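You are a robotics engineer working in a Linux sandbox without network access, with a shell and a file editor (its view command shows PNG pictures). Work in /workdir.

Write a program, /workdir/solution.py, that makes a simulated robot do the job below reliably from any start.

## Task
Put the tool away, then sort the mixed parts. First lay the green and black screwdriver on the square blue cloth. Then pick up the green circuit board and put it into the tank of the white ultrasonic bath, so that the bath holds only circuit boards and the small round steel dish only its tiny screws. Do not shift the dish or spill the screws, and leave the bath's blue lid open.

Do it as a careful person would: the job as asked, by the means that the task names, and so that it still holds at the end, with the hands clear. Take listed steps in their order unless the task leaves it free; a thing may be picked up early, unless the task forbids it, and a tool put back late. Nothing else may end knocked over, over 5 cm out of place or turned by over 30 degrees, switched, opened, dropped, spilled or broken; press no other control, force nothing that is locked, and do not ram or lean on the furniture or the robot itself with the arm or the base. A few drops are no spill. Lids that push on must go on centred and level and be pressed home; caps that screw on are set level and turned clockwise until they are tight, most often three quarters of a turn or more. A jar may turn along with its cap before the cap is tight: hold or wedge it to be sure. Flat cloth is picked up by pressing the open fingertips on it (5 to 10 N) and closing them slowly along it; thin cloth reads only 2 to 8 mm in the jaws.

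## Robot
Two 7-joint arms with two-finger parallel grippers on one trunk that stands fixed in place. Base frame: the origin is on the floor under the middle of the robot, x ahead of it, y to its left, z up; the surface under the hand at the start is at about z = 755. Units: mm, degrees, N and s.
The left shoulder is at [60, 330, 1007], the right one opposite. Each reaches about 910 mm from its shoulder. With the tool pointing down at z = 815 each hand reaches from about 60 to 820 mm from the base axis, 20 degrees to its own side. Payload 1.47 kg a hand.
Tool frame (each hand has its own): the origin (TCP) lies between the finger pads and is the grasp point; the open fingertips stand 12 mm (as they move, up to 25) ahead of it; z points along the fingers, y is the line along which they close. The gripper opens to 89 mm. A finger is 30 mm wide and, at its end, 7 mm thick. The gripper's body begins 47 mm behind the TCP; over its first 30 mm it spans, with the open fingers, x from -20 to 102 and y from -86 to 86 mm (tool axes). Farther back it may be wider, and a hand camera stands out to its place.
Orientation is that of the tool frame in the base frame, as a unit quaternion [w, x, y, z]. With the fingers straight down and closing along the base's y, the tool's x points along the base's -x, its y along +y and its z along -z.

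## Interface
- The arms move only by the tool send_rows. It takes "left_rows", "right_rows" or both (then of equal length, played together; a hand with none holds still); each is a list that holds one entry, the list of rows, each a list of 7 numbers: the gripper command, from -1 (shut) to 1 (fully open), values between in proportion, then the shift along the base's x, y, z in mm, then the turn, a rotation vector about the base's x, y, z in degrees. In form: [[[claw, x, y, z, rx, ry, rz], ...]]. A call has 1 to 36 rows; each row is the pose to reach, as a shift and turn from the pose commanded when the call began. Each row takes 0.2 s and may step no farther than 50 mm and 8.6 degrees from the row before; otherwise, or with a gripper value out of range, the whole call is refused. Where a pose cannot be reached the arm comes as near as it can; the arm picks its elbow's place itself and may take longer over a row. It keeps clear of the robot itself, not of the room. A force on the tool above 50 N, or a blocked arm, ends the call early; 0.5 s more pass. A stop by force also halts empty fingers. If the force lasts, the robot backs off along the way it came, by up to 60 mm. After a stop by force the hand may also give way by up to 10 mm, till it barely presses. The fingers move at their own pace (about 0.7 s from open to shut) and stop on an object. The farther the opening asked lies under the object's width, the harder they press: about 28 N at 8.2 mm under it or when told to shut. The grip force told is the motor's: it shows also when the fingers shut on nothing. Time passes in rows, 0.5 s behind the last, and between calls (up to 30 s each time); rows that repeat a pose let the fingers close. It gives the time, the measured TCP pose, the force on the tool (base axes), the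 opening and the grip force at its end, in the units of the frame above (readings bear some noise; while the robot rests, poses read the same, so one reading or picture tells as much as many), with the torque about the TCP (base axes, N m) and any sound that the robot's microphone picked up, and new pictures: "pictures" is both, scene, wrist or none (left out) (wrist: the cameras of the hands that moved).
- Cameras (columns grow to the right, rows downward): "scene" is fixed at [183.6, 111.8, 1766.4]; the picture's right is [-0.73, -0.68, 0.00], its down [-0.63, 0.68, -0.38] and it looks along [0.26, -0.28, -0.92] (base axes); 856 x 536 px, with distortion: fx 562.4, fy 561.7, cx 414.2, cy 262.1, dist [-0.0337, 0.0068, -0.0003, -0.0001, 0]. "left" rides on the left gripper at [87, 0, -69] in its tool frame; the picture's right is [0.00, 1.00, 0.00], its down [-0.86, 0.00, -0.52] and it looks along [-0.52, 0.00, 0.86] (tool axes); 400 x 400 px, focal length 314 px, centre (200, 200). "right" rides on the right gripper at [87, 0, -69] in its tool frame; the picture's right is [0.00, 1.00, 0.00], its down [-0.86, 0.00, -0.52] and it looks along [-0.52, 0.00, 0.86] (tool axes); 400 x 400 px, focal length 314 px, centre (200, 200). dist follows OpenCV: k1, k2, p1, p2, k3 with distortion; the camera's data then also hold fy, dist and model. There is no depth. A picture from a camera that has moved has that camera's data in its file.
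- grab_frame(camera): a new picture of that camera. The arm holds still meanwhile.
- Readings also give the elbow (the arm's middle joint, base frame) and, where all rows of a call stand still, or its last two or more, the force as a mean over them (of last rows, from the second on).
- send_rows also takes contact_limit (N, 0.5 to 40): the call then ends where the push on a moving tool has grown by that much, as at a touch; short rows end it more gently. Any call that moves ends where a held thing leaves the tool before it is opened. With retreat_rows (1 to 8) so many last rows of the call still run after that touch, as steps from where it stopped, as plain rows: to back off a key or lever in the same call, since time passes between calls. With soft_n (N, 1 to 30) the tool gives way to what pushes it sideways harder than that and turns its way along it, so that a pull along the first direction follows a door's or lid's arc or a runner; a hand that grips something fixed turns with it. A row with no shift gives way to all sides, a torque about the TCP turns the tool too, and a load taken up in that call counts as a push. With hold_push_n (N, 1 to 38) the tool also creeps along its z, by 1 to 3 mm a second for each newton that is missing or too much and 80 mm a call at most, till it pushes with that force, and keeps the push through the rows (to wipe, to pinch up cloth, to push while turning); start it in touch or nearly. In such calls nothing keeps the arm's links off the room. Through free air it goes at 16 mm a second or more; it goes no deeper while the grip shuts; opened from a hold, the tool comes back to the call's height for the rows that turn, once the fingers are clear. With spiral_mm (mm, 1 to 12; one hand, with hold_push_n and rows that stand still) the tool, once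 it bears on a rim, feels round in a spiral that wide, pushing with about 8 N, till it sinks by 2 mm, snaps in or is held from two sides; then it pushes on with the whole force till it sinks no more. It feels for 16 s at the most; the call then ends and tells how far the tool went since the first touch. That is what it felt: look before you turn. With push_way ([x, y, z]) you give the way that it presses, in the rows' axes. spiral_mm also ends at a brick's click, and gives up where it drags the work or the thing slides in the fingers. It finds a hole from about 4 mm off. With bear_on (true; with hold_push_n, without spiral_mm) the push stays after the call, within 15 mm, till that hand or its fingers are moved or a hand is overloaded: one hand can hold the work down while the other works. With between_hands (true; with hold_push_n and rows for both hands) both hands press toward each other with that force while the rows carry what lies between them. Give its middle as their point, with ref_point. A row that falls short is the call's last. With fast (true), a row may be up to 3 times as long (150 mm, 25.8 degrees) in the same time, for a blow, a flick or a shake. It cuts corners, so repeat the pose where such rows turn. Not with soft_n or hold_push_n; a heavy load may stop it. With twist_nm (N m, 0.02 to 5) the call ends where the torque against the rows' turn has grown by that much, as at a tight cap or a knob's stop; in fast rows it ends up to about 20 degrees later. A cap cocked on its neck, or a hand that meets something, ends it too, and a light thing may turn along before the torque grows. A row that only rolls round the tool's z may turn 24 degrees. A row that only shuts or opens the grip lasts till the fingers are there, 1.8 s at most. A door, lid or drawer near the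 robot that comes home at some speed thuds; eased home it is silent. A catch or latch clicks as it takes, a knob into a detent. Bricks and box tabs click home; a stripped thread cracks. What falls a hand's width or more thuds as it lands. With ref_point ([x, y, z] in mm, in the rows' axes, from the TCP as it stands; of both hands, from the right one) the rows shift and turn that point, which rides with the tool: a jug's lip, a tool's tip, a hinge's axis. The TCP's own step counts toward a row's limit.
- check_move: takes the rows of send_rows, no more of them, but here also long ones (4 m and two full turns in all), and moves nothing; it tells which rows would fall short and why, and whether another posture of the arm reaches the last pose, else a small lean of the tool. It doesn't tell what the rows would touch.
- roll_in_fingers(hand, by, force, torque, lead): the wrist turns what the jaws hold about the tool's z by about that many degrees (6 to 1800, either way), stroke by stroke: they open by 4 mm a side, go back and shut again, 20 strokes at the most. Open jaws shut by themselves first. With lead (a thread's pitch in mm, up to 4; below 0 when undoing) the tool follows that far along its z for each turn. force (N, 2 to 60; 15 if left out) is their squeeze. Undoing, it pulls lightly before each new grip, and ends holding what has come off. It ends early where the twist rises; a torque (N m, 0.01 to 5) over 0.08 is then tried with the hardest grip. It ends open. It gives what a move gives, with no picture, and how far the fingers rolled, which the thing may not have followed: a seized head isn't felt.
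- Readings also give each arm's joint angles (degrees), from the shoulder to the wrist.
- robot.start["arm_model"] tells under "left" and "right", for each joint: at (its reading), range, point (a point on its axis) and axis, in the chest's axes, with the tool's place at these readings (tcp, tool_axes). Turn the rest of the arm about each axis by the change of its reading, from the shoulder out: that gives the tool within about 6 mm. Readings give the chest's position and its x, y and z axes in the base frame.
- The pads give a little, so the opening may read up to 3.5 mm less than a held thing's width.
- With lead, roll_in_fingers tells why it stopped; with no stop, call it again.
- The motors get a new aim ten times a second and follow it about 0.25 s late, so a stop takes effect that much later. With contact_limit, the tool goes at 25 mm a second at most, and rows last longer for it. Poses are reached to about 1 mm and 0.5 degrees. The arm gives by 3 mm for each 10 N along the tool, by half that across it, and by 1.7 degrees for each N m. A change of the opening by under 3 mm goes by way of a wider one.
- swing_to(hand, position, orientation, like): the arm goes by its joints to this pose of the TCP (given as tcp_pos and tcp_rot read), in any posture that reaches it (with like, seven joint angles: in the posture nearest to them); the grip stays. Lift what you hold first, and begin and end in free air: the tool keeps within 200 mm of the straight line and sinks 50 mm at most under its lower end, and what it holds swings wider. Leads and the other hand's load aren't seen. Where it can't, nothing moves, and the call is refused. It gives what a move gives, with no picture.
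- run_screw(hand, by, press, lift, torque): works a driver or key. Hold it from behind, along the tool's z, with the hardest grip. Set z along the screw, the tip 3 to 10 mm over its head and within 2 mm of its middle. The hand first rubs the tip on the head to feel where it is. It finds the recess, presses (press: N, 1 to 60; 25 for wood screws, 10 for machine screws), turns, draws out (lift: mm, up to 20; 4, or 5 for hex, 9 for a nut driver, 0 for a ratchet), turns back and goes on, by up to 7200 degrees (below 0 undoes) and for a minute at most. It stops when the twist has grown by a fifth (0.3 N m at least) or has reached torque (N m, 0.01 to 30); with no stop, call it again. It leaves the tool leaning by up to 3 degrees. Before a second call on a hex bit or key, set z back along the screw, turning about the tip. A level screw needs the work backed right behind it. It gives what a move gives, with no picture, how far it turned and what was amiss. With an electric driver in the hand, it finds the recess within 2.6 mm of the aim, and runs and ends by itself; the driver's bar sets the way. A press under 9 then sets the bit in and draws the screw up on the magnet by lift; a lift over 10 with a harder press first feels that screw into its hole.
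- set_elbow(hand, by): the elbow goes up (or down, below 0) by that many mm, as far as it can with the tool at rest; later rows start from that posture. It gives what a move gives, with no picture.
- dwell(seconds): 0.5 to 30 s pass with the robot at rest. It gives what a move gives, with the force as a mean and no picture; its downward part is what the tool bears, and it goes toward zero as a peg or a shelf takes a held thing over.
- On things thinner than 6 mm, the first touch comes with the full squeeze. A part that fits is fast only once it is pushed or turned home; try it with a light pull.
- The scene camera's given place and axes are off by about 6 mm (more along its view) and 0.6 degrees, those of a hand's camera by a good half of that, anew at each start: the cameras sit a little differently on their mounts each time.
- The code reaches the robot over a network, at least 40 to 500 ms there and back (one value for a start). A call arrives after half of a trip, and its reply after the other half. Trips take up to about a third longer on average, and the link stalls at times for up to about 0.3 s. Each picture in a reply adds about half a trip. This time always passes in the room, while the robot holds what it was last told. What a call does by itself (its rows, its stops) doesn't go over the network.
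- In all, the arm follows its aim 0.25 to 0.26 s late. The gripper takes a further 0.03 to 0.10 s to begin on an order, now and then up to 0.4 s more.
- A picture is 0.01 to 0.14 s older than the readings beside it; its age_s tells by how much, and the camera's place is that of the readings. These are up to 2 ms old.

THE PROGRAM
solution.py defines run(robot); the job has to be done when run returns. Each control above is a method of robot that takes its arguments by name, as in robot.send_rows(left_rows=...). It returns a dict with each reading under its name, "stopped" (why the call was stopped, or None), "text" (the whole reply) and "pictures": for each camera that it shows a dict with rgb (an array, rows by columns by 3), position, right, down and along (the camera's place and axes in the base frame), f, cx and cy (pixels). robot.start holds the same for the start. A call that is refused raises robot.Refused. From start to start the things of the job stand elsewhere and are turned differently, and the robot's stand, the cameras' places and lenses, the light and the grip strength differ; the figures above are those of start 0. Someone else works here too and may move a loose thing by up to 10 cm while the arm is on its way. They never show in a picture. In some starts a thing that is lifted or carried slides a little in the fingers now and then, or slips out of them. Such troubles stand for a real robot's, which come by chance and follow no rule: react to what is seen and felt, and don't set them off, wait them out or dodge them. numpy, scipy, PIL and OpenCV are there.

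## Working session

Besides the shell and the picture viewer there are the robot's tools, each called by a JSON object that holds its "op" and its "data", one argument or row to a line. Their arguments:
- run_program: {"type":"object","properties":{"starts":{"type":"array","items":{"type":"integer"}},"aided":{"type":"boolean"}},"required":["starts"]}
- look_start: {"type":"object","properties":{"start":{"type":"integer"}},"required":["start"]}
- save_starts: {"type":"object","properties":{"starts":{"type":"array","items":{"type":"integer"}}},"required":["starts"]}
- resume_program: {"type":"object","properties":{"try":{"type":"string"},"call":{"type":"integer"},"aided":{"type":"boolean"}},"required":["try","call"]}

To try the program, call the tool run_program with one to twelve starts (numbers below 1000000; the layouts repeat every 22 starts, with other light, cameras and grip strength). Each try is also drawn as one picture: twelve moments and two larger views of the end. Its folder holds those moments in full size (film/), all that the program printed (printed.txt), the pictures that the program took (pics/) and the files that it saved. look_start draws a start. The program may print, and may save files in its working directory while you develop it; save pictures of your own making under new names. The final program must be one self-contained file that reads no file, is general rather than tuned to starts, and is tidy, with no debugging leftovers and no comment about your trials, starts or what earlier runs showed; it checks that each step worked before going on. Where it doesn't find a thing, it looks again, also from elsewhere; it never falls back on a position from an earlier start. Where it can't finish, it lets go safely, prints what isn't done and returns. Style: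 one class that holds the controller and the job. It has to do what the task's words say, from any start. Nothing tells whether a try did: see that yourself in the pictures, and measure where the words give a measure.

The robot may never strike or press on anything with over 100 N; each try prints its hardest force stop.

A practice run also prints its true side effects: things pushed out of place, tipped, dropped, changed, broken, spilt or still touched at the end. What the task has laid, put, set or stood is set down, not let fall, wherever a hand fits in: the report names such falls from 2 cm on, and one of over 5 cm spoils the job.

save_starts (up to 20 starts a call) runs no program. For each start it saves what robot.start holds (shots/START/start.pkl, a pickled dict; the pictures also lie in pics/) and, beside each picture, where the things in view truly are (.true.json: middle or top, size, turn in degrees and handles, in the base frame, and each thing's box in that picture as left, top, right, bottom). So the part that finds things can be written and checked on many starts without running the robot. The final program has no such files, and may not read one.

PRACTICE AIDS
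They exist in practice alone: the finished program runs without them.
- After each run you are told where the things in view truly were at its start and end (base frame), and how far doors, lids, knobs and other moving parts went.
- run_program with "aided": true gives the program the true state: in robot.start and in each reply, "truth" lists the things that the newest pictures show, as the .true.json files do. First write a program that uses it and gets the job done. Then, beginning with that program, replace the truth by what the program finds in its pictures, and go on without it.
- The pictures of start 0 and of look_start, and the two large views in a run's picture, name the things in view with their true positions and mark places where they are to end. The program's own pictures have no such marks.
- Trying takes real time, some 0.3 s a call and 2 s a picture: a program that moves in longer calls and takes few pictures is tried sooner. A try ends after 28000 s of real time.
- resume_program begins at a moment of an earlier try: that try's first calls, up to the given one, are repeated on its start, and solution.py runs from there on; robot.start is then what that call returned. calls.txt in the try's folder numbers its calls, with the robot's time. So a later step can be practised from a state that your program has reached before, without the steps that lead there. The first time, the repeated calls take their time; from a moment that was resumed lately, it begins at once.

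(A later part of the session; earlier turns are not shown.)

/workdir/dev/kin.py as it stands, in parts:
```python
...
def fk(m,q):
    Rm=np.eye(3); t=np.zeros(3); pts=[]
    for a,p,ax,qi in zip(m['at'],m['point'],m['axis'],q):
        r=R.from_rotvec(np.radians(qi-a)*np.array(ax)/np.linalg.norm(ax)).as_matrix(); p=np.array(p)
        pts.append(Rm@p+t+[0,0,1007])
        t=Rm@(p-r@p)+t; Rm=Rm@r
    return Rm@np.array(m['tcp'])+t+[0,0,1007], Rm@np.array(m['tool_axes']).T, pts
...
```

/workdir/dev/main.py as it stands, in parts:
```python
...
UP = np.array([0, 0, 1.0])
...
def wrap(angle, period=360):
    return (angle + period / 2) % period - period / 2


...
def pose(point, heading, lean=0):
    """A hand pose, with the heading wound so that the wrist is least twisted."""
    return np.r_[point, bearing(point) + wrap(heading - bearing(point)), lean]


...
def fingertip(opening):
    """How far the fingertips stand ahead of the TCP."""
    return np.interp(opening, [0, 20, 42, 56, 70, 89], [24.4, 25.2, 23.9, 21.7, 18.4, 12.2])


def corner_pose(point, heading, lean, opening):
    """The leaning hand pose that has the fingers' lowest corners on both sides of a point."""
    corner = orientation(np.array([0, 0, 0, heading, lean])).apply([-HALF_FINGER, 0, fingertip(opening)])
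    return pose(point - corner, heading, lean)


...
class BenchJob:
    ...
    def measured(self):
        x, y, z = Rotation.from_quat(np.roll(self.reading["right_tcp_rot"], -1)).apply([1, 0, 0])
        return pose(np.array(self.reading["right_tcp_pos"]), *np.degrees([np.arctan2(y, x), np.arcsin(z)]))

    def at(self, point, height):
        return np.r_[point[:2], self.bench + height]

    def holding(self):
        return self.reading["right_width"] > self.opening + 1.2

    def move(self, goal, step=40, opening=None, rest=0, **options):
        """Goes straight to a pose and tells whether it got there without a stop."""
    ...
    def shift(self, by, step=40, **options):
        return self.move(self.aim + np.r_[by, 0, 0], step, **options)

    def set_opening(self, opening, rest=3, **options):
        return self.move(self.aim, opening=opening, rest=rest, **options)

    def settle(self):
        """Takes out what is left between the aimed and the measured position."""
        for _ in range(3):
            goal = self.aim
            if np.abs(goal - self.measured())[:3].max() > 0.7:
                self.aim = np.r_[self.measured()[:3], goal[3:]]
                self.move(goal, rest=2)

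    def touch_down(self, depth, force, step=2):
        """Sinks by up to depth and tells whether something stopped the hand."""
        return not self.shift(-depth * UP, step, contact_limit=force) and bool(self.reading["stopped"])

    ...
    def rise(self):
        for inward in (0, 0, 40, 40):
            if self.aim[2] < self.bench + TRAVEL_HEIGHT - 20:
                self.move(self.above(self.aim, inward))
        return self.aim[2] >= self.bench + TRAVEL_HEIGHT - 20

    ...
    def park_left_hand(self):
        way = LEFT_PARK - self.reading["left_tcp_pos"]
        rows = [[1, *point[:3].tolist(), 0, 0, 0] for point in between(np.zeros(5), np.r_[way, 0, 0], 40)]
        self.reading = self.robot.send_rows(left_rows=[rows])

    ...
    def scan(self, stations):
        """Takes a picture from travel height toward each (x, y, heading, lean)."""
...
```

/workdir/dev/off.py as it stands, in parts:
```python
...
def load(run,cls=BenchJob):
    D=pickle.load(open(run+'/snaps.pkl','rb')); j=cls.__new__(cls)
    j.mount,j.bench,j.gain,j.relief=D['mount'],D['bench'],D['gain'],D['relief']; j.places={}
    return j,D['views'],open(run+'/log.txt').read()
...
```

{"op": "run_program", "data": {
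  "starts": [44,50,53,56],
  "aided": true
}}

```text
start 44: the program ran to its end; ended at 878 s after 651 calls; force stops 0; side effects: water bottle tipped; water bottle was pushed out of place; picture: runs/024_start44/film.png
truly, at the start (base frame, mm): green precision screwdriver middle [310.0, -201.0, 761.0], turned 60.0 degrees; blue cleaning cloth middle [572.0, -157.0, 756.0]; green circuit board middle [432.0, 35.0, 772.0], turned 141.0 degrees; ultrasonic bath middle [750.0, -90.0, 810.0], turned -90.0 degrees; blue bottle cap middle [595.0, -285.0, 938.0], turned -90.0 degrees; distilled water bottle middle [595.0, -285.0, 849.0], turned -90.0 degrees; yellow mask brush middle [513.0, -319.0, 758.0], turned -92.0 degrees; steel screw dish middle [430.0, 30.0, 763.0], turned 90.0 degrees; solder mask tin middle [560.0, -380.0, 764.0], turned -90.0 degrees; uv start button middle [750.0, -390.0, 895.0], slid to -0.0 (shut 0.0, open 2.0); bath start button middle [682.0, -145.0, 809.0], slid to -0.0 (shut 0.0, open 2.0); test button middle [550.0, 140.0, 775.0], slid to -0.0 (shut 0.0, open 2.0)
truly, at the end (base frame, mm): green precision screwdriver middle [570.0, -156.0, 762.0], turned 134.0 degrees; blue cleaning cloth middle [572.0, -157.0, 756.0]; green circuit board middle [440.0, 13.0, 772.0], turned 45.0 degrees; ultrasonic bath middle [750.0, -90.0, 810.0], turned -90.0 degrees; steel screw dish middle [425.0, 32.0, 763.0], turned 87.0 degrees; test button middle [550.0, 140.0, 775.0], slid to -0.0 (shut 0.0, open 2.0); battery tester middle [570.0, 100.0, 782.0], turned -90.0 degrees; heat switch middle [672.0, 74.0, 790.0], turned to -12.0 degrees (shut -12.0, open 12.0); bath start button middle [682.0, -145.0, 809.0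], slid to -0.0 (shut 0.0, open 2.0); blue bottle cap middle [708.0, -253.0, 917.0], turned -88.0 degrees; blue circuit board middle [750.0, -55.0, 810.0], turned 90.0 degrees; wireless charging pad middle [580.0, 250.0, 770.0], turned -90.0 degrees; distilled water bottle middle [656.0, -267.0, 846.0], turned -88.0 degrees; press lid middle [589.0, 415.0, 790.0], turned to -4.0 degrees (shut 0.0, open 110.0); bath lid middle [835.0, -90.0, 934.0], turned to 105.0 degrees (shut 0.0, open 105.0); screen warming plate middle [750.0, 140.0, 798.0], turned -90.0 degrees
truly, parts that move: uv start button slides from 0 (shut) to 2 (open) mm: -0 at the start, -0 to -0 on the way, -0 at the end; bath start button slides from 0 (shut) to 2 (open) mm: -0 at the start, -0 to -0 on the way, -0 at the end; test button slides from 0 (shut) to 2 (open) mm: -0 at the start, -0 to -0 on the way, -0 at the end; press lid turns from 0 (shut) to 110 (open) degrees: -4 at the start, -4 to -4 on the way, -4 at the end; bath lid turns from 0 (shut) to 105 (open) degrees: 105 at the start, 105 to 105 on the way, 105 at the end; heat switch turns from -12 (shut) to 12 (open) degrees: -12 at the start, -12 to -12 on the way, -12 at the end; top bench pedestal drawer slides from 0 (shut) to 455 (open) mm: 0 at the start, 0 to 0 on the way, 0 at the end
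Not done: the green board in the bath (the board could not be laid in the tank).

start 50: the program ran to its end; ended at 1098 s after 733 calls; force stops 0; side effects: none; picture: runs/024_start50/film.png
truly, at the start (base frame, mm): green precision screwdriver middle [400.0, -200.0, 761.0], turned -116.0 degrees; blue cleaning cloth middle [622.0, -57.0, 756.0]; green circuit board middle [482.0, 135.0, 772.0], turned 141.0 degrees; ultrasonic bath middle [800.0, 10.0, 810.0], turned -90.0 degrees; blue bottle cap middle [645.0, -185.0, 938.0], turned -90.0 degrees; distilled water bottle middle [645.0, -185.0, 849.0], turned -90.0 degrees; yellow mask brush middle [563.0, -219.0, 758.0], turned -92.0 degrees; steel screw dish middle [480.0, 130.0, 763.0], turned 90.0 degrees; solder mask tin middle [610.0, -280.0, 764.0], turned -90.0 degrees
truly, at the end (base frame, mm): green precision screwdriver middle [611.0, -68.0, 762.0], turned -15.0 degrees; blue cleaning cloth middle [610.0, -60.0, 757.0]; green circuit board middle [532.0, -83.0, 760.0], turned -58.0 degrees; ultrasonic bath middle [800.0, 10.0, 810.0], turned -90.0 degrees; blue bottle cap middle [645.0, -185.0, 938.0], turned -90.0 degrees; distilled water bottle middle [645.0, -185.0, 849.0], turned -90.0 degrees; yellow mask brush middle [563.0, -219.0, 758.0], turned -92.0 degrees; bath start button middle [732.0, -45.0, 809.0], slid to -0.0 (shut 0.0, open 2.0); solder mask tin middle [610.0, -280.0, 764.0], turned -90.0 degrees; steel screw dish middle [488.0, 119.0, 763.0], turned 95.0 degrees; uv curing lamp middle [800.0, -220.0, 825.0], turned -90.0 degrees; blue circuit board middle [800.0, 45.0, 810.0], turned 90.0 degrees; bath lid middle [885.0, 10.0, 934.0], turned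 to 105.0 degrees (shut 0.0, open 105.0); battery tester middle [620.0, 200.0, 782.0], turned -90.0 degrees; heat switch middle [722.0, 174.0, 790.0], turned to -12.0 degrees (shut -12.0, open 12.0); press lid middle [639.0, 515.0, 790.0], turned to -4.0 degrees (shut 0.0, open 110.0)
truly, parts that move: press lid turns from 0 (shut) to 110 (open) degrees: -4 at the start, -4 to -4 on the way, -4 at the end; uv start button slides from 0 (shut) to 2 (open) mm: -0 at the start, -0 to -0 on the way, -0 at the end; bath start button slides from 0 (shut) to 2 (open) mm: -0 at the start, -0 to -0 on the way, -0 at the end; bath lid turns from 0 (shut) to 105 (open) degrees: 105 at the start, 105 to 105 on the way, 105 at the end; heat switch turns from -12 (shut) to 12 (open) degrees: -12 at the start, -12 to -12 on the way, -12 at the end; test button slides from 0 (shut) to 2 (open) mm: -0 at the start, -0 to -0 on the way, -0 at the end; top bench pedestal drawer slides from 0 (shut) to 455 (open) mm: 0 at the start, 0 to 0 on the way, 0 at the end
Not done: the green board in the bath (the board could not be laid in the tank).

start 53: the program ran to its end; ended at 855 s after 559 calls; force stops 0; side effects: water bottle tipped; water bottle was pushed out of place; picture: runs/024_start53/film.png
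truly, at the start (base frame, mm): green precision screwdriver middle [405.0, -158.0, 761.0], turned -91.0 degrees; blue cleaning cloth middle [572.0, -57.0, 756.0]; green circuit board middle [432.0, 135.0, 772.0], turned 141.0 degrees; ultrasonic bath middle [750.0, 10.0, 810.0], turned -90.0 degrees; blue bottle cap middle [595.0, -185.0, 938.0], turned -90.0 degrees; steel screw dish middle [430.0, 130.0, 763.0], turned 90.0 degrees; test button middle [550.0, 240.0, 775.0], slid to -0.0 (shut 0.0, open 2.0); distilled water bottle middle [595.0, -185.0, 849.0], turned -90.0 degrees; battery tester middle [570.0, 200.0, 782.0], turned -90.0 degrees; yellow mask brush middle [513.0, -219.0, 758.0], turned -92.0 degrees; heat switch middle [672.0, 174.0, 790.0], turned to -12.0 degrees (shut -12.0, open 12.0); solder mask tin middle [560.0, -280.0, 764.0], turned -90.0 degrees
truly, at the end (base frame, mm): green precision screwdriver middle [569.0, -58.0, 762.0], turned -46.0 degrees; blue cleaning cloth middle [571.0, -57.0, 756.0]; green circuit board middle [749.0, 9.0, 812.0], turned -88.0 degrees; ultrasonic bath middle [750.0, 10.0, 810.0], turned -90.0 degrees; blue bottle cap middle [717.0, -84.0, 889.0], turned -83.0 degrees; bath lid middle [835.0, 10.0, 934.0], turned to 105.0 degrees (shut 0.0, open 105.0); distilled water bottle middle [661.0, -129.0, 835.0], turned -83.0 degrees; bath start button middle [682.0, -45.0, 809.0], slid to -0.0 (shut 0.0, open 2.0); uv curing lamp middle [750.0, -220.0, 825.0], turned -90.0 degrees; blue circuit board middle [750.0, 45.0, 810.0], turned 90.0 degrees; yellow mask brush middle [513.0, -219.0, 758.0], turned -92.0 degrees; solder mask tin middle [560.0, -280.0, 764.0], turned -90.0 degrees; heat switch middle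 [672.0, 174.0, 790.0], turned to -12.0 degrees (shut -12.0, open 12.0); ultrasonic bath plug middle [1004.0, 10.0, 870.0], turned -90.0 degrees; uv curing lamp plug middle [1004.0, -220.0, 870.0], turned -90.0 degrees; uv curing lamp cord middle [929.0, -216.0, 774.0]
truly, parts that move: test button slides from 0 (shut) to 2 (open) mm: -0 at the start, -0 to -0 on the way, -0 at the end; heat switch turns from -12 (shut) to 12 (open) degrees: -12 at the start, -12 to -12 on the way, -12 at the end; press lid turns from 0 (shut) to 110 (open) degrees: -4 at the start, -4 to -4 on the way, -4 at the end; uv start button slides from 0 (shut) to 2 (open) mm: -0 at the start, -0 to -0 on the way, -0 at the end; bath start button slides from 0 (shut) to 2 (open) mm: -0 at the start, -0 to -0 on the way, -0 at the end; bath lid turns from 0 (shut) to 105 (open) degrees: 105 at the start, 105 to 105 on the way, 105 at the end; top bench pedestal drawer slides from 0 (shut) to 455 (open) mm: 0 at the start, 0 to 0 on the way, 0 at the end
Done: the screwdriver lies on the cloth and the green board in the bath.

start 56: the program ran to its end; ended at 861 s after 549 calls; force stops 0; side effects: none; picture: runs/024_start56/film.png
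truly, at the start (base frame, mm): green precision screwdriver middle [467.0, -96.0, 761.0], turned -59.0 degrees; blue cleaning cloth middle [622.0, -107.0, 756.0]; green circuit board middle [482.0, 85.0, 772.0], turned 141.0 degrees; ultrasonic bath middle [800.0, -40.0, 810.0], turned -90.0 degrees; blue bottle cap middle [645.0, -235.0, 938.0], turned -90.0 degrees; distilled water bottle middle [645.0, -235.0, 849.0], turned -90.0 degrees; steel screw dish middle [480.0, 80.0, 763.0], turned 90.0 degrees; yellow mask brush middle [563.0, -269.0, 758.0], turned -92.0 degrees
truly, at the end (base frame, mm): green precision screwdriver middle [618.0, -111.0, 762.0], turned -54.0 degrees; blue cleaning cloth middle [622.0, -107.0, 756.0]; green circuit board middle [797.0, -39.0, 813.0], turned 90.0 degrees; ultrasonic bath middle [800.0, -40.0, 810.0], turned -90.0 degrees; blue bottle cap middle [645.0, -235.0, 938.0], turned -90.0 degrees; bath lid middle [885.0, -40.0, 934.0], turned to 105.0 degrees (shut 0.0, open 105.0); bath start button middle [732.0, -95.0, 809.0], slid to -0.0 (shut 0.0, open 2.0); distilled water bottle middle [645.0, -235.0, 849.0], turned -90.0 degrees; uv start button middle [800.0, -340.0, 895.0], slid to -0.0 (shut 0.0, open 2.0); uv curing lamp middle [800.0, -270.0, 825.0], turned -90.0 degrees; blue circuit board middle [800.0, -5.0, 810.0], turned 90.0 degrees; yellow mask brush middle [563.0, -269.0, 758.0], turned -92.0 degrees; solder mask tin middle [610.0, -330.0, 764.0], turned -90.0 degrees; heat switch middle [722.0, 124.0, 790.0], turned to -12.0 degrees (shut -12.0, open 12.0); ultrasonic bath plug middle [1054.0, -40.0, 870.0], turned -90.0 degrees; uv curing lamp plug middle [1054.0, -270.0, 870.0], turned -90.0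 degrees
truly, parts that move: press lid turns from 0 (shut) to 110 (open) degrees: -4 at the start, -4 to -4 on the way, -4 at the end; uv start button slides from 0 (shut) to 2 (open) mm: -0 at the start, -0 to -0 on the way, -0 at the end; bath start button slides from 0 (shut) to 2 (open) mm: -0 at the start, -0 to -0 on the way, -0 at the end; bath lid turns from 0 (shut) to 105 (open) degrees: 105 at the start, 105 to 105 on the way, 105 at the end; heat switch turns from -12 (shut) to 12 (open) degrees: -12 at the start, -12 to -12 on the way, -12 at the end; test button slides from 0 (shut) to 2 (open) mm: -0 at the start, -0 to -0 on the way, -0 at the end; top bench pedestal drawer slides from 0 (shut) to 455 (open) mm: 0 at the start, 0 to 0 on the way, 0 at the end
Done: the screwdriver lies on the cloth and the green board in the bath.
```

```bash
cd /workdir; python3 dev/dl.py 024
```

```text
== 024_start44
   
   DROP T- (387,-3,756|130,t0) F-z55,h130,l55,w38.3 (384,-5,756|131,t0) F+z51,h41,l35,w61.6 Rz62,h105,l35,w72.3 (426,5,772|-165,t0) B+
   DROP T- (502,-84,758|-117,t2) F+z49,h-27,l55,w61.6 Rz60,h105,l55,w73.6 (433,8,772|14,t0) B+
   DROP T- (473,-44,756|42,t0) F+z49,h-48,l55,w61.3 Rz60,h-75,l55,w73.3 (430,12,772|15,t0) B+ D (429,7,772|14,t0) B+
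   DROP T- (461,-29,756|33,t0) F+z53,h32,l45,w41.4 Rz64,h45,l45,w53.8 (440,13,772|45,t0) B- (440,13,772|45,t0) B- (440,13,772|45,t0) B- (440,13,772|45,t0) B- (440,13,772|45,t0) B- (440,13,772|45,t0) B- (440,13,772|45,t0) B- dish 425.0, 32.0, 763.0 
== 024_start50
   
   DROP T- (401,18,756|96,t0) F+z51,h96,l55,w41.6 Rz64,h78,l55,w51.0 (463,133,772|77,t0) B+ D (456,136,772|77,t0) B+
   DROP T- (486,-98,756|46,t0) F+z50,h-44,l45,w61.2 Rz62,h108,l45,w72.8 (487,108,772|-162,t0) B+
   DROP T- (493,54,756|-148,t0) F+z49,h122,l55,w61.5 Rz49,h115,l55,w58.7 (489,79,764|-157,t22) F-z57,h23,l35,w39.1 (491,73,756|-160,t0) F+z49,h110,l55,w61.6 Rz61,h107,l55,w73.4 (495,82,765|-162,t23) F-z56,h18,l45,w39.0 (499,77,764|-162,t23) F+z49,h108,l55,w62.1 Rz61,h107,l55,w73.3 (496,75,764|-164,t22) F-z57,h17,l45,w38.9 (499,71,764|-163,t23) F+z49,h107,l55,w62.2 Rz61,h106,l55,w74.4 (496,94,772|-161,t0) B+
   DROP T- (540,33,757|-123,t2) F+z49,h-33,l55,w61.7 Rz49,h37,l55,w58.9 (550,27,757|-119,t3) F-z53,h61,l55,w38.9 (549,32,757|-118,t2) F+z49,h-28,l55,w62.2 Rz50,h39,l55,w58.0 dish 488.0, 119.0, 763.0 
== 024_start53
   
   DROP T- (508,65,756|112,t0) F-z44,h117,l55,w48.5 (508,65,756|112,t0) F+z49,h22,l55,w61.2 Rz50,h111,l55,w62.1 (450,78,756|-169,t0) F-z63,h190,l45,w89.0 (450,78,756|-169,t0) F+z49,h100,l55,w61.2 Rz61,h111,l55,w73.3 (438,110,772|-158,t0) B+
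   DROP T- (464,45,756|-144,t0) F+z49,h125,l55,w61.1 Rz61,h111,l55,w73.2 (437,110,772|-158,t0) B+
   DROP T- (509,-5,763|-106,t19) F+z50,h-16,l55,w61.9 Rz61,h111,l55,w73.5 (439,106,772|21,t0) B+
   DROP T- (499,-16,763|57,t17) F+z50,h-33,l55,w62.0 Rz61,h111,l55,w73.5 (440,107,772|-159,t0) B+ T+ dish 430.0, 130.0, 763.0 
== 024_start56
   
   DROP T- (402,-26,756|98,t0) F+z51,h97,l55,w41.3 Rz63,h74,l55,w53.6 (498,74,772|75,t0) B- (498,74,772|75,t0) B+
   DROP T- (400,3,756|87,t0) F+z49,h177,l55,w60.6 Rz50,h141,l55,w59.2 (429,-29,756|62,t0) F+z51,h62,l55,w41.5 Rz63,h74,l55,w52.7 (457,86,772|74,t0) B+
   DROP T- (561,-87,758|-52,t1) F-z57,h-51,l55,w38.4 (561,-88,758|-52,t1) F+z50,h39,l55,w62.0 Rz61,h104,l55,w74.3 (485,57,772|14,t0) B+
   DROP T- (498,-23,756|33,t0) F+z50,h123,l45,w61.0 Rz61,h104,l45,w72.6 (483,59,772|14,t0) B+ T+ dish 480.0, 80.0, 763.0 
```

```bash
cd /workdir/dev; cat > x3.py <<'EOF'


def run(robot):
    j = BenchJob(robot)
    def board():
        rep = robot.grab_frame(camera='right'); t = rep.get('truth') or []
        if isinstance(t, dict): t = t.get('things', t)
        return {x['name']: x for x in t}.get('green circuit board')
    j.set_opening(89); j.rise(); j.park_left_hand()
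    j.scan([(392, -70, 30, 10)]); b = board(); out = []
    for lean, under, push, after in CASES:
        c = np.array(b['centre']); h = wrap(b['yaw'] + 90 - 30, 180) + 30
        g = corner_pose(j.at(c, 10), h, lean, 62) if lean else pose(j.at(c, 10 + fingertip(62)), h)
        j.move(g + [0, 0, 30, 0, 0], 30, opening=68, rest=2); j.move(g, 10, rest=2); j.settle()
        j.touch_down(20, 2)
        for opening, rest in ((j.opening, 1), (62 - under, 5)):
            j.set_opening(opening, rest, hold_push_n=push); j.aim = np.r_[j.measured()[:3], g[3:]]
        w = [j.reading['right_width']]
        j.shift(20 * UP, 2); w.append(j.reading['right_width'])
        if after: j.set_opening(62 - after); w.append(j.reading['right_width'])
        a = j.aim.copy(); t = None
        if j.holding():
            for d in ([-60, 40, 0, 40, 0], [30, -60, 0, -30, 0], [0, 0, 0, 0, 0]):
                if j.holding(): j.move(a + d, 20); w.append(j.reading['right_width'])
            t = board()
            if j.holding(): j.touch_down(25, 2)
        j.set_opening(72); j.shift(50 * UP, 10); b = board() or b
        print((lean, under, push, after), w, t and (round(t['centre'][2]), t['tilt']))
EOF
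(cat main.py; echo "CASES=[(0,3,3,0),(0,12,3,0),(0,12,8,0),(15,3,3,0),(15,12,3,0),(28,3,3,0),(28,6,3,0),(28,12,3,0),(28,3,3,12),(35,3,3,0),(35,6,3,0),(35,12,3,0),(35,3,3,12),(45,3,3,0),(45,6,3,0),(45,12,3,0)]"; cat x3.py) > ../solution.py
```

```text
(no output)
```

{"op": "resume_program", "data": {
  "try": "005_start0",
  "call": 13,
  "aided": true
}}

```text
start 0: the program ran to its end; ended at 343 s after 186 calls; force stops 0; side effects: none; picture: runs/025_start0/film.png
truly, at the start (base frame, mm): green precision screwdriver middle [310.0, -201.0, 761.0], turned 60.0 degrees; blue cleaning cloth middle [572.0, -157.0, 756.0]; green circuit board middle [432.0, 35.0, 772.0], turned 141.0 degrees; ultrasonic bath middle [750.0, -90.0, 810.0], turned -90.0 degrees; blue bottle cap middle [595.0, -285.0, 938.0], turned -90.0 degrees; steel screw dish middle [430.0, 30.0, 763.0], turned 90.0 degrees; test button middle [550.0, 140.0, 775.0], slid to -0.0 (shut 0.0, open 2.0); battery tester middle [570.0, 100.0, 782.0], turned -90.0 degrees; wireless charging pad middle [580.0, 250.0, 770.0], turned -90.0 degrees; distilled water bottle middle [595.0, -285.0, 849.0], turned -90.0 degrees; heat switch middle [672.0, 74.0, 790.0], turned to -12.0 degrees (shut -12.0, open 12.0)
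truly, at the end (base frame, mm): green precision screwdriver middle [310.0, -201.0, 761.0], turned 60.0 degrees; blue cleaning cloth middle [572.0, -157.0, 756.0]; green circuit board middle [327.0, -31.0, 756.0], turned 122.0 degrees; ultrasonic bath middle [750.0, -90.0, 810.0], turned -90.0 degrees; steel screw dish middle [430.0, 30.0, 763.0], turned 90.0 degrees; test button middle [550.0, 140.0, 775.0], slid to -0.0 (shut 0.0, open 2.0); battery tester middle [570.0, 100.0, 782.0], turned -90.0 degrees; yellow mask brush middle [513.0, -319.0, 758.0], turned -92.0 degrees; heat switch middle [672.0, 74.0, 790.0], turned to -12.0 degrees (shut -12.0, open 12.0); distilled water bottle middle [595.0, -285.0, 849.0], turned -90.0 degrees; bath start button middle [682.0, -145.0, 809.0], slid to -0.0 (shut 0.0, open 2.0); top bench pedestal drawer middle [483.0, -130.0, 503.0], slid to 0.0 (shut 0.0, open 455.0); blue bottle cap middle [595.0, -285.0, 938.0], turned -90.0 degrees; wireless charging pad middle [580.0, 250.0, 770.0], turned -90.0 degrees; press lid middle [589.0, 415.0, 790.0], turned to -4.0 degrees (shut 0.0, open 110.0); bonding press middle [583.0, 415.0, 777.0], turned -90.0 degrees
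truly, parts that move: test button slides from 0 (shut) to 2 (open) mm: -0 at the start, -0 to -0 on the way, -0 at the end; heat switch turns from -12 (shut) to 12 (open) degrees: -12 at the start, -12 to -12 on the way, -12 at the end; bath start button slides from 0 (shut) to 2 (open) mm: -0 at the start, -0 to -0 on the way, -0 at the end; top bench pedestal drawer slides from 0 (shut) to 455 (open) mm: 0 at the start, 0 to 0 on the way, 0 at the end; press lid turns from 0 (shut) to 110 (open) degrees: -4 at the start, -4 to -4 on the way, -4 at the end
(0, 3, 3, 0) [58.5, 58.0] None
(0, 12, 3, 0) [49.4, 50.1] None
(0, 12, 8, 0) [50.6, 49.4] None
(15, 3, 3, 0) [61.1, 61.1, 58.2] (756, 0)
(15, 12, 3, 0) [50.6, 49.6] None
(28, 3, 3, 0) [61.0, 61.0, 60.8, 60.8, 60.8] (775, 0)
(28, 6, 3, 0) [57.9, 55.5] None
(28, 12, 3, 0) [53.3, 49.8] None
(28, 3, 3, 12) [60.8, 61.1, 50.3] None
(35, 3, 3, 0) [61.0, 60.1] None
(35, 6, 3, 0) [56.4, 55.3] None
(35, 12, 3, 0) [50.6, 50.2] None
(35, 3, 3, 12) [61.3, 60.8, 50.7] None
(45, 3, 3, 0) [61.9, 61.2, 61.2, 61.2, 61.2] (776, 0)
(45, 6, 3, 0) [55.5, 56.0] None
(45, 12, 3, 0) [50.3, 49.6] None
```

```bash
cd /workdir/dev; cat > x3.py <<'EOF'


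def run(robot):
    j = BenchJob(robot)
    def board():
        rep = robot.grab_frame(camera='right'); t = rep.get('truth') or []
        if isinstance(t, dict): t = t.get('things', t)
        return {x['name']: x for x in t}.get('green circuit board')
    j.set_opening(89); j.rise(); j.park_left_hand()
    j.scan([(392, -70, 30, 10)]); b = board(); out = {}
    for case in CASES:
        lean, under, push = case
        c = np.array(b['centre']); h = wrap(b['yaw'] + 90 - 30, 180) + 30
        g = corner_pose(j.at(c, 10), h, lean, 62)
        j.move(g + [0, 0, 30, 0, 0], 30, opening=68, rest=2); j.move(g, 10, rest=2); j.settle()
        j.touch_down(20, 2)
        for opening, rest in ((j.opening, 1), (62 - under, 5)):
            j.set_opening(opening, rest, hold_push_n=push); j.aim = np.r_[j.measured()[:3], g[3:]]
        j.shift(20 * UP, 2); a = corner_pose(j.at([392, -70], 22), 30, lean, 62); n = 0; w = j.reading['right_width']
        for d in ([0, 0, 0, 0, 0], [-60, 20, 0, 40, 0], [30, -20, 0, -30, 0], [-40, 0, 25, 0, 0], [30, -20, 0, 0, 0], [0, 0, 0, 0, 0]):
            if j.reading['right_width'] > j.opening + 0.7: j.move(a + d, 15); n += 1
        t = board(); held = bool(t and t['centre'][2] > 765)
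        out.setdefault(case, []).append('%s%d w%.1f/%.1f f%.1f t%s' % ('+' if held else '-', n, w, j.reading['right_width'], j.reading['right_finger_force'], t and t['tilt']))
        if held: j.touch_down(25, 2)
        j.set_opening(72); j.shift(90 * UP, 20); b = board()
        if not b: j.scan([(392, -70, 30, 10)]); b = board()
    for k, v in out.items(): print(k, ' | '.join(v))
EOF
(cat main.py; echo "CASES=[(l,u,p) for l in (28,40) for u,p in ((3,3),(2,3),(3,7),(2,1.5))]*4"; cat x3.py) > ../solution.py
```

```text
(no output)
```

{"op": "resume_program", "data": {
  "try": "005_start0",
  "call": 13,
  "aided": true
}}

```text
start 0: the program ran to its end; ended at 856 s after 481 calls; force stops 0; side effects: none; picture: runs/026_start0/film.png
truly, at the start (base frame, mm): green precision screwdriver middle [310.0, -201.0, 761.0], turned 60.0 degrees; blue cleaning cloth middle [572.0, -157.0, 756.0]; green circuit board middle [432.0, 35.0, 772.0], turned 141.0 degrees; ultrasonic bath middle [750.0, -90.0, 810.0], turned -90.0 degrees; blue bottle cap middle [595.0, -285.0, 938.0], turned -90.0 degrees; steel screw dish middle [430.0, 30.0, 763.0], turned 90.0 degrees; test button middle [550.0, 140.0, 775.0], slid to -0.0 (shut 0.0, open 2.0); battery tester middle [570.0, 100.0, 782.0], turned -90.0 degrees; wireless charging pad middle [580.0, 250.0, 770.0], turned -90.0 degrees; distilled water bottle middle [595.0, -285.0, 849.0], turned -90.0 degrees; heat switch middle [672.0, 74.0, 790.0], turned to -12.0 degrees (shut -12.0, open 12.0)
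truly, at the end (base frame, mm): blue cleaning cloth middle [572.0, -157.0, 756.0]; green circuit board middle [356.0, -54.0, 756.0], turned 140.0 degrees; ultrasonic bath middle [750.0, -90.0, 810.0], turned -90.0 degrees; steel screw dish middle [430.0, 30.0, 763.0], turned 90.0 degrees; battery tester middle [570.0, 100.0, 782.0], turned -90.0 degrees; test button middle [550.0, 140.0, 775.0], slid to -0.0 (shut 0.0, open 2.0); yellow mask brush middle [513.0, -319.0, 758.0], turned -92.0 degrees; distilled water bottle middle [595.0, -285.0, 849.0], turned -90.0 degrees; blue bottle cap middle [595.0, -285.0, 938.0], turned -90.0 degrees; bath start button middle [682.0, -145.0, 809.0], slid to -0.0 (shut 0.0, open 2.0); heat switch middle [672.0, 74.0, 790.0], turned to -12.0 degrees (shut -12.0, open 12.0); wireless charging pad middle [580.0, 250.0, 770.0], turned -90.0 degrees; blue circuit board middle [750.0, -55.0, 810.0], turned 90.0 degrees; solder mask tin middle [560.0, -380.0, 764.0], turned -90.0 degrees; top bench pedestal drawer middle [483.0, -130.0, 503.0], slid to 0.0 (shut 0.0, open 455.0); press lid middle [589.0, 415.0, 790.0], turned to -4.0 degrees (shut 0.0, open 110.0)
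truly, parts that move: test button slides from 0 (shut) to 2 (open) mm: -0 at the start, -0 to -0 on the way, -0 at the end; heat switch turns from -12 (shut) to 12 (open) degrees: -12 at the start, -12 to -12 on the way, -12 at the end; bath start button slides from 0 (shut) to 2 (open) mm: -0 at the start, -0 to -0 on the way, -0 at the end; top bench pedestal drawer slides from 0 (shut) to 455 (open) mm: 0 at the start, 0 to 0 on the way, 0 at the end; press lid turns from 0 (shut) to 110 (open) degrees: -4 at the start, -4 to -4 on the way, -4 at the end
(28, 3, 3) -3 w60.7/58.0 f0.0 t0 | -5 w60.9/58.0 f0.1 t0 | -0 w58.1/58.1 f0.1 t0 | +6 w61.3/60.9 f3.6 t1
(28, 2, 3) -4 w60.8/59.6 f0.0 t0 | +6 w61.3/61.3 f2.7 t1 | +5 w61.3/60.5 f2.3 t0 | -3 w61.4/59.8 f0.0 t0
(28, 3, 7) -3 w61.1/59.0 f0.0 t0 | -2 w61.3/58.8 f0.1 t0 | -6 w61.1/59.6 f0.0 t0 | +4 w60.7/59.2 f1.5 t7
(28, 2, 1.5) +3 w60.8/60.5 f2.2 t1 | -2 w61.3/59.4 f0.1 t0 | +2 w61.2/60.5 f3.3 t0 | -0 w60.5/60.5 f0.0 t0
(40, 3, 3) -3 w60.9/58.7 f0.0 t0 | -1 w60.7/58.0 f0.0 t0 | -3 w61.0/58.7 f0.0 t0 | -2 w60.8/58.4 f0.1 t0
(40, 2, 3) -4 w61.4/60.0 f0.0 t0 | -3 w61.4/59.5 f0.0 t0 | +6 w61.5/61.0 f2.5 t0 | -3 w61.4/59.9 f0.3 t0
(40, 3, 7) -1 w61.3/58.9 f0.1 t0 | -4 w61.2/59.3 f0.1 t0 | -3 w61.4/58.3 f0.1 t0 | -2 w61.1/59.2 f0.0 t0
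(40, 2, 1.5) +6 w61.3/61.2 f2.6 t0 | +6 w61.1/61.1 f3.7 t0 | -0 w59.5/59.5 f0.1 t0 | -0 w59.5/59.5 f0.0 t0
```

```bash
cd /workdir; cat dev/kin.py | head -40; python3 - <<'EOF'
import json,glob,pickle,numpy as np
f=sorted(glob.glob('shots/*/start.pkl'))[0]; s=pickle.load(open(f,'rb'))
m=s['arm_model']['right']
print({k:(v if k!='joints' else [(j['at'],j['point']) for j in v]) for k,v in m.items()} if isinstance(m,dict) else m)
for g in glob.glob('shots/*/pics/*scene.true.json')[:1]+glob.glob('shots/*/*scene.true.json')[:1]:
    t=json.load(open(g)); t=t.get('things',t) if isinstance(t,dict) else t
    print([(x['name'],x.get('size')) for x in t if 'bottle' in x['name'] or 'green circ' in x['name']])
EOF
```

```text
import pickle, numpy as np
from scipy.spatial.transform import Rotation as R
from scipy.optimize import least_squares
d=pickle.load(open('shots/0/start.pkl','rb'))
def fk(m,q):
    Rm=np.eye(3); t=np.zeros(3); pts=[]
    for a,p,ax,qi in zip(m['at'],m['point'],m['axis'],q):
        r=R.from_rotvec(np.radians(qi-a)*np.array(ax)/np.linalg.norm(ax)).as_matrix(); p=np.array(p)
        pts.append(Rm@p+t+[0,0,1007])
        t=Rm@(p-r@p)+t; Rm=Rm@r
    return Rm@np.array(m['tcp'])+t+[0,0,1007], Rm@np.array(m['tool_axes']).T, pts
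DOWN=np.diag([-1.,1,-1])
def ik(m,p,Rt,q0=None):
    lo,hi=np.array(m['range']).T
    def f(q):
        a,b,_=fk(m,q)
        return np.r_[a-p, 300*R.from_matrix(b@Rt.T).as_rotvec()]
    s=least_squares(f,q0 if q0 is not None else m['at'],bounds=(lo,hi))
    return s.x,np.linalg.norm(s.fun)
if __name__=='__main__':
    m=d['arm_model']['right']
    for bx in (750,800):
        for by in (-90,-40,10):
            for z in (832,920):
              for t in range(0,40,2):
                q,e=ik(m,np.array([bx,by-33,z]),R.from_euler('y',-t,degrees=True).as_matrix()@DOWN)
                if e<0.5: print(bx,by,z,t,q.round()); break
{'at': [63.73, -41.1, -23.68, 116.08, -15.64, 102.11, -137.93], 'range': [[-175.0, 175.0], [-116.0, 118.0], [-175.0, 175.0], [-3.0, 181.0], [-175.0, 175.0], [-95.0, 178.0], [-175.0, 175.0]], 'point': [[60.0, -330.0, 0.0], [60.0, -330.0, 0.0], [-25.2, -502.7, 220.8], [9.7, -479.6, 252.4], [260.7, -281.1, 397.1], [260.7, -281.1, 397.1], [317.0, -230.2, 300.1]], 'axis': [[0.0, 0.0, 1.0], [-0.8967, 0.4426, 0.0], [-0.2909, -0.5895, 0.7536], [-0.6873, 0.6767, 0.264], [0.7257, 0.6554, 0.2095], [-0.6703, 0.7421, 0.0004], [-0.0005, 0.0001, -1.0]], 'slides': [False, False, False, False, False, False, False], 'tcp': [317.0, -230.1, 150.3], 'tool_axes': [[-1.0, -0.0003, 0.0005], [-0.0003, 1.0, 0.0001], [-0.0005, 0.0001, -1.0]]}
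[('green circuit board', [62.0, 42.0, 3.0]), ('blue bottle cap', [34.0, 34.0, 16.0])]
```

```bash
cd /workdir; cat > dev/bot.py <<'EOF'
import sys,re,numpy as np,glob
sys.path.insert(0,'dev')
from kin import *
m=d['arm_model']['right']
for f in sorted(glob.glob('runs/%s*/log.txt'%sys.argv[1])):
    t=open(f).read()
    bx,by=map(float,re.search(r'match bath \d+ \[ *(\S+) +(\S+)',t).groups()); B=np.array([bx-155,by-195])
    res=[]
    for l in t.split('\n'):
        k=re.search(r'move \[(.*?)\].* q \[(.*?)\]',l)
        if not k: continue
        p=np.array(k.group(1).split(),float); q=np.array(k.group(2).split(),float)
        tcp,Rt,pts=fk(m,q)
        chain=[tcp-60*Rt[:,2],pts[6],pts[5],pts[3]]
        best=min((np.hypot(max(np.linalg.norm(x[:2]-B)-(35 if x[2]<910 else 20),0),max(x[2]-946,0)),i,round(u,1)) for i in range(3) for u in np.linspace(0,1,11) for x in [chain[i]*(1-u)+chain[i+1]*u])
        res.append((round(best[0]),best[1:],l[:7].strip(),p.astype(int).tolist()))
    res.sort(); print(f[5:-8],*[r for r in res if r[3][4]>33][:int(sys.argv[2])],'| low lean',[r for r in res if r[3][4]<=33][0])
EOF
python3 dev/bot.py 024 2 | sed 's/np.float64//g'; python3 dev/bot.py 019 0 | sed 's/np.float64//g'
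```

```text
024_start44 (33, (2, (0.1)), '432.5', [464, -40, 804, 105, 55]) (64, (1, (1.0)), '436.8', [432, 1, 795, 105, 55]) | low lean (77, (0, (0.0)), '80.7', [583, -168, 766, 134, 0])
024_start50 (97, (1, (0.5)), '575.7', [499, 46, 778, 122, 55]) (97, (1, (0.5)), '577.7', [498, 48, 778, 122, 55]) | low lean (105, (0, (0.2)), '127.6', [611, -47, 832, 134, 0])
024_start53 (44, (1, (1.0)), '320.2', [444, 88, 755, 108, 55]) (44, (1, (1.0)), '322.4', [447, 84, 780, 107, 55]) | low lean (104, (0, (0.2)), '91.0', [561, -47, 832, 134, 0])
024_start56 (88, (1, (1.0)), '416.7', [446, -52, 805, 141, 55]) (106, (1, (0.2)), '769.0', [499, -25, 779, 123, 45]) | low lean (106, (0, (0.0)), '92.4', [609, -97, 832, 134, 0])
019_start105 | low lean (102, (0, (0.2)), '132.4', [561, -144, 832, 134, 0])
019_start106 | low lean (76, (0, (0.0)), '86.3', [582, -119, 811, 134, 0])
019_start107 | low lean (109, (0, (0.0)), '95.7', [558, -94, 832, 133, 0])
019_start108 | low lean (103, (0, (0.4)), '75.1', [553, -80, 811, 117, 0])
019_start109 | low lean (114, (0, (0.2)), '77.8', [534, -142, 832, 132, 0])
019_start110 | low lean (76, (0, (0.0)), '77.0', [583, -167, 811, 134, 0])
019_start111 | low lean (79, (0, (0.1)), '92.6', [631, -117, 832, 134, 0])
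019_start112 | low lean (75, (0, (0.2)), '91.0', [634, -68, 832, 134, 0])
019_start113 | low lean (75, (0, (0.0)), '86.6', [630, -167, 832, 134, 0])
019_start114 | low lean (77, (0, (0.4)), '110.5', [633, -168, 811, 134, 0])
```

```bash
cd /workdir; cat dev/off.py | head -30; python3 - <<'EOF'
import pickle,numpy as np,cv2
ims=[]
for r in ('024_start44','024_start50','024_start53'):
    d=pickle.load(open('runs/%s/snaps.pkl'%r,'rb')); z=d['relief']
    im=cv2.applyColorMap(np.uint8(z.T[::-1,::-1]),cv2.COLORMAP_TURBO); ims.append(cv2.resize(im,None,fx=2,fy=2,interpolation=0))
cv2.imwrite('dev/m1.png',np.hstack(ims))
EOF
```

```text
import sys,pickle,re,glob; sys.path.insert(0,'dev')
import main; from main import *
np.set_printoptions(suppress=True,linewidth=200)
def load(run,cls=BenchJob):
    D=pickle.load(open(run+'/snaps.pkl','rb')); j=cls.__new__(cls)
    j.mount,j.bench,j.gain,j.relief=D['mount'],D['bench'],D['gain'],D['relief']; j.places={}
    return j,D['views'],open(run+'/log.txt').read()
def first_snap(t,after):
    return int(re.search(r'snap (\d+)',t[t.index(after):]).group(1))
```

View /workdir/dev/m1.png

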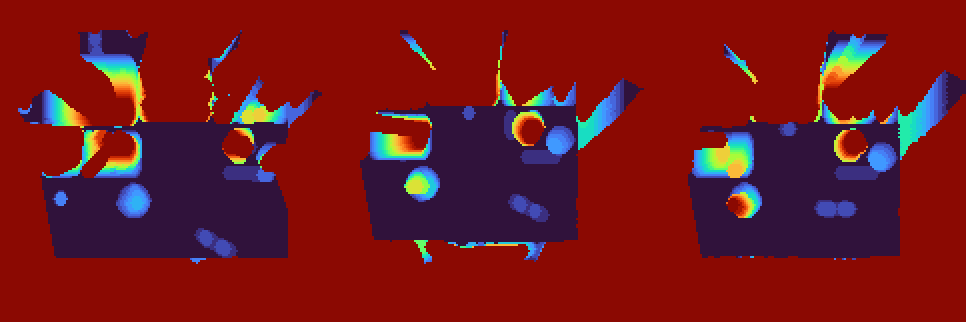

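```bash
cd /workdir; awk '/DROP/{n++} n==3' runs/024_start50/log.txt | awk '/> pinch/{k++} k==3' | grep -v 'match [dg].* 3 ' | sed -E 's/ +/ /g; s/q \[[^]]*\]//; s/steel s/D/; s/green c/B/' | cut -c1-135 | head -30
```

```text
 648.7 > pinch_loose_board
 652.8 move [ 494 65 1055 110 55] ok err [-0.3 -0.5 0.1 0.1 -0.2]  w 88.9 F [-0.3, -0.6, -0.6] 
 663.4 move [494 65 814 110 55] ok err [ 0.5 0.6 0.6 0.1 -0.2]  w 88.9 F [0.3, -0.1, 0.1] 
 663.4 snap 112 [('D', [482.0, 121.0, 763.0], 91.0, 0), ('B', [491.0, 73.0, 756.0], -160.0, 0)]
 663.4 match green board 1 [491.7 72.7 757.4] 20 2 0.63
 665.6 move [494 65 789 110 55] ok err [ 0.5 0.2 0.2 0.1 -0.2]  w 68.1 F [0.1, -0.1, 0.3] 
 668.0 move [494 65 769 110 55] NO err [ 0.4 0.2 9.1 0.1 -0.2]  w 68.1 F [0.6, 0.2, 1.4] ose now lies on the row's line, as far along a
 669.0 move [495 65 778 110 55] ok err [-0.3 0.9 -0.3 -0.1 -0.1]  w 68.1 F [1.5, -1.9, 3.0] 
 671.0 move [494 66 778 110 55] ok err [0.1 0.6 1.1 0.2 0.1]  w 61.6 F [1.7, -0.1, 2.7] 
 674.2 move [495 67 804 110 55] ok err [-0.5 -0.1 -1.8 0.3 0. ]  w 61.6 F [0.0, -0.1, 0.0] 
 674.2 < pinch_loose_board True 
 674.2 > lay_board_on_rim
 674.2 > carry
 675.2 move [493 79 805 108 55] ok err [ 0.4 -1.1 -2.4 -0.1 0. ]  w 61.6 F [0.1, 0.7, -0.3] 
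 676.1 move [491 92 805 107 55] ok err [-0.5 -0.5 -2.7 -0.1 0. ]  w 61.6 F [-0.9, -0.3, 0.6] 
 676.1 < carry True 
 677.3 move [491 92 805 107 55] ok err [-0.9 0.3 0.3 -0.1 0. ]  w 61.6 F [-1.0, 0.2, 0.1] 
 678.5 move [491 92 805 107 55] ok err [ 0.5 -0.5 0.3 -0.1 0. ]  w 61.6 F [-0.8, -0.3, 0.2] 
 680.5 move [491 92 796 107 55] ok err [ 0.8 0.8 0.4 -0.1 0. ]  w 61.6 F [0.5, 0.1, 0.0] 
 682.1 move [491 92 796 107 55] ok err [ 0.8 0.8 0.4 -0.1 0. ]  w 73.4 F [-0.2, 0.0, 0.2] 
 683.7 move [491 92 816 107 55] ok err [ 1.2 0.3 -0.2 -0.1 0. ]  w 73.4 F [0.5, 0.2, 0.6] 
 683.7 < lay_board_on_rim 
 683.7 > let_go
 685.5 move [ 491 92 1055 107 55] ok err [ 0.5 -1.1 -0.6 -0. -0.1]  w 73.4 F [0.5, -0.7, 0.1] 
 685.5 < let_go 
 685.5 > board_is_in_tank
 690.3 move [ 424 111 1055 44 29] ok err [-0.4 -0.4 0.1 -0.1 -0.1]  w 89.2 F [-0.3, 0.3, 0.2] 
 690.3 snap 113 [('D', [480.0, 127.0, 763.0], 95.0, 0), ('B', [495.0, 82.0, 765.0], -162.0, 23)]
 692.8 move [ 392 -6 1055 44 29] ok err [-0.1 -0. 0.1 0. 0.2]  w 89.2 F [-0.1, 0.5, -0.1] 
 692.8 snap 114 [('D', [480.0, 127.0, 763.0], 95.0, 0), ('B', [495.0, 82.0, 765.0], -162.0, 23)]
```

```bash
cd /workdir; for s in 44 56; do tac runs/024_start$s/log.txt | awk '/< grip_board_on_rim False/{k++} k==1' | awk '{print} /> grip_board_on_rim/{n=1} n&&/match green/{c++} c==3{exit}' | tac | grep -v 'snap' | sed -E 's/ +/ /g; s/steel s/D/; s/green c/B/' | grep -v '^ [0-9.]* move .* 1055 ' | cut -c1-150; done
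```

```text
 861.0 match green board 3 [437.1 11. 756.9] 44 2 0.31
 861.0 match green board 3 [438.6 12.5 770.9] 45 16 0.63
 861.0 match green board 3 [ 557.6 -103.5 811.9] 130 57 0.11
 861.0 < board_is_in_tank False 
 868.8 match dish 3 [424. 32. 769.9] -5 15 0.46
 868.8 > grip_board_on_rim
 875.5 move [448 5 814 -45 0] ok err [-2. -0.4 1.2 0.1 0.2] q [ 42 20 -2 118 0 42 86] w 77.9 F [-0.3, -0.1, 1.0] 
 875.5 match green board 1 [439.1 11.5 770.9] 45 16 0.47
 875.5 match dish 1 [431. 20. 769.9] -5 15 0.34
 875.5 < grip_board_on_rim False 
 296.1 match green board 3 [498.2 74.6 757.6] 75 2 0.32
 296.1 match green board 3 [496.7 73.6 771.6] 75 16 0.63
 296.1 match green board 3 [586.2 -41.9 812.6] 131 57 0.13
 296.1 < board_is_in_tank False 
 299.5 move [ 417 104 1056 44 28] ok err [ 0.1 0.1 -0.2 0.1 0.1] q [ 59 -4 -8 117 -6 39 11] w 88.2 F [0.1, -0.4, 0.2] 
 302.4 move [ 385 -12 1056 44 28] ok err [-0.3 0.1 0.2 0.1 0. ] q [ 43 -25 1 137 1 40 -1] w 88.2 F [-0.5, 0.6, -0.6] 
 305.9 move [ 502 18 1056 44 28] ok err [-0.1 0.1 0.4 0.3 -0.1] q [ 32 -3 5 116 6 39 -11] w 88.2 F [-1.0, -0.5, -0.2] 
 305.9 match dish 3 [478.5 79. 770.6] -5 15 0.49
 305.9 > grip_board_on_rim
 310.5 move [ 511 70 1056 -15 0] ok err [-0. -0.2 0.5 -0.1 -0.1] q [43 27 -2 66 1 87 56] w 88.2 F [0.4, -0.6, 0.2] 
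 313.4 move [511 70 815 -15 0] ok err [-0.1 2.4 0.6 -0.1 -0.1] q [43 36 -1 93 1 52 56] w 77.3 F [0.2, -0.3, 0.1] 
 313.4 match green board 1 [497.7 73.6 771.6] 74 16 0.48
 313.4 match dish 1 [486.5 77. 770.6] -5 15 0.32
 313.4 < grip_board_on_rim False 
```

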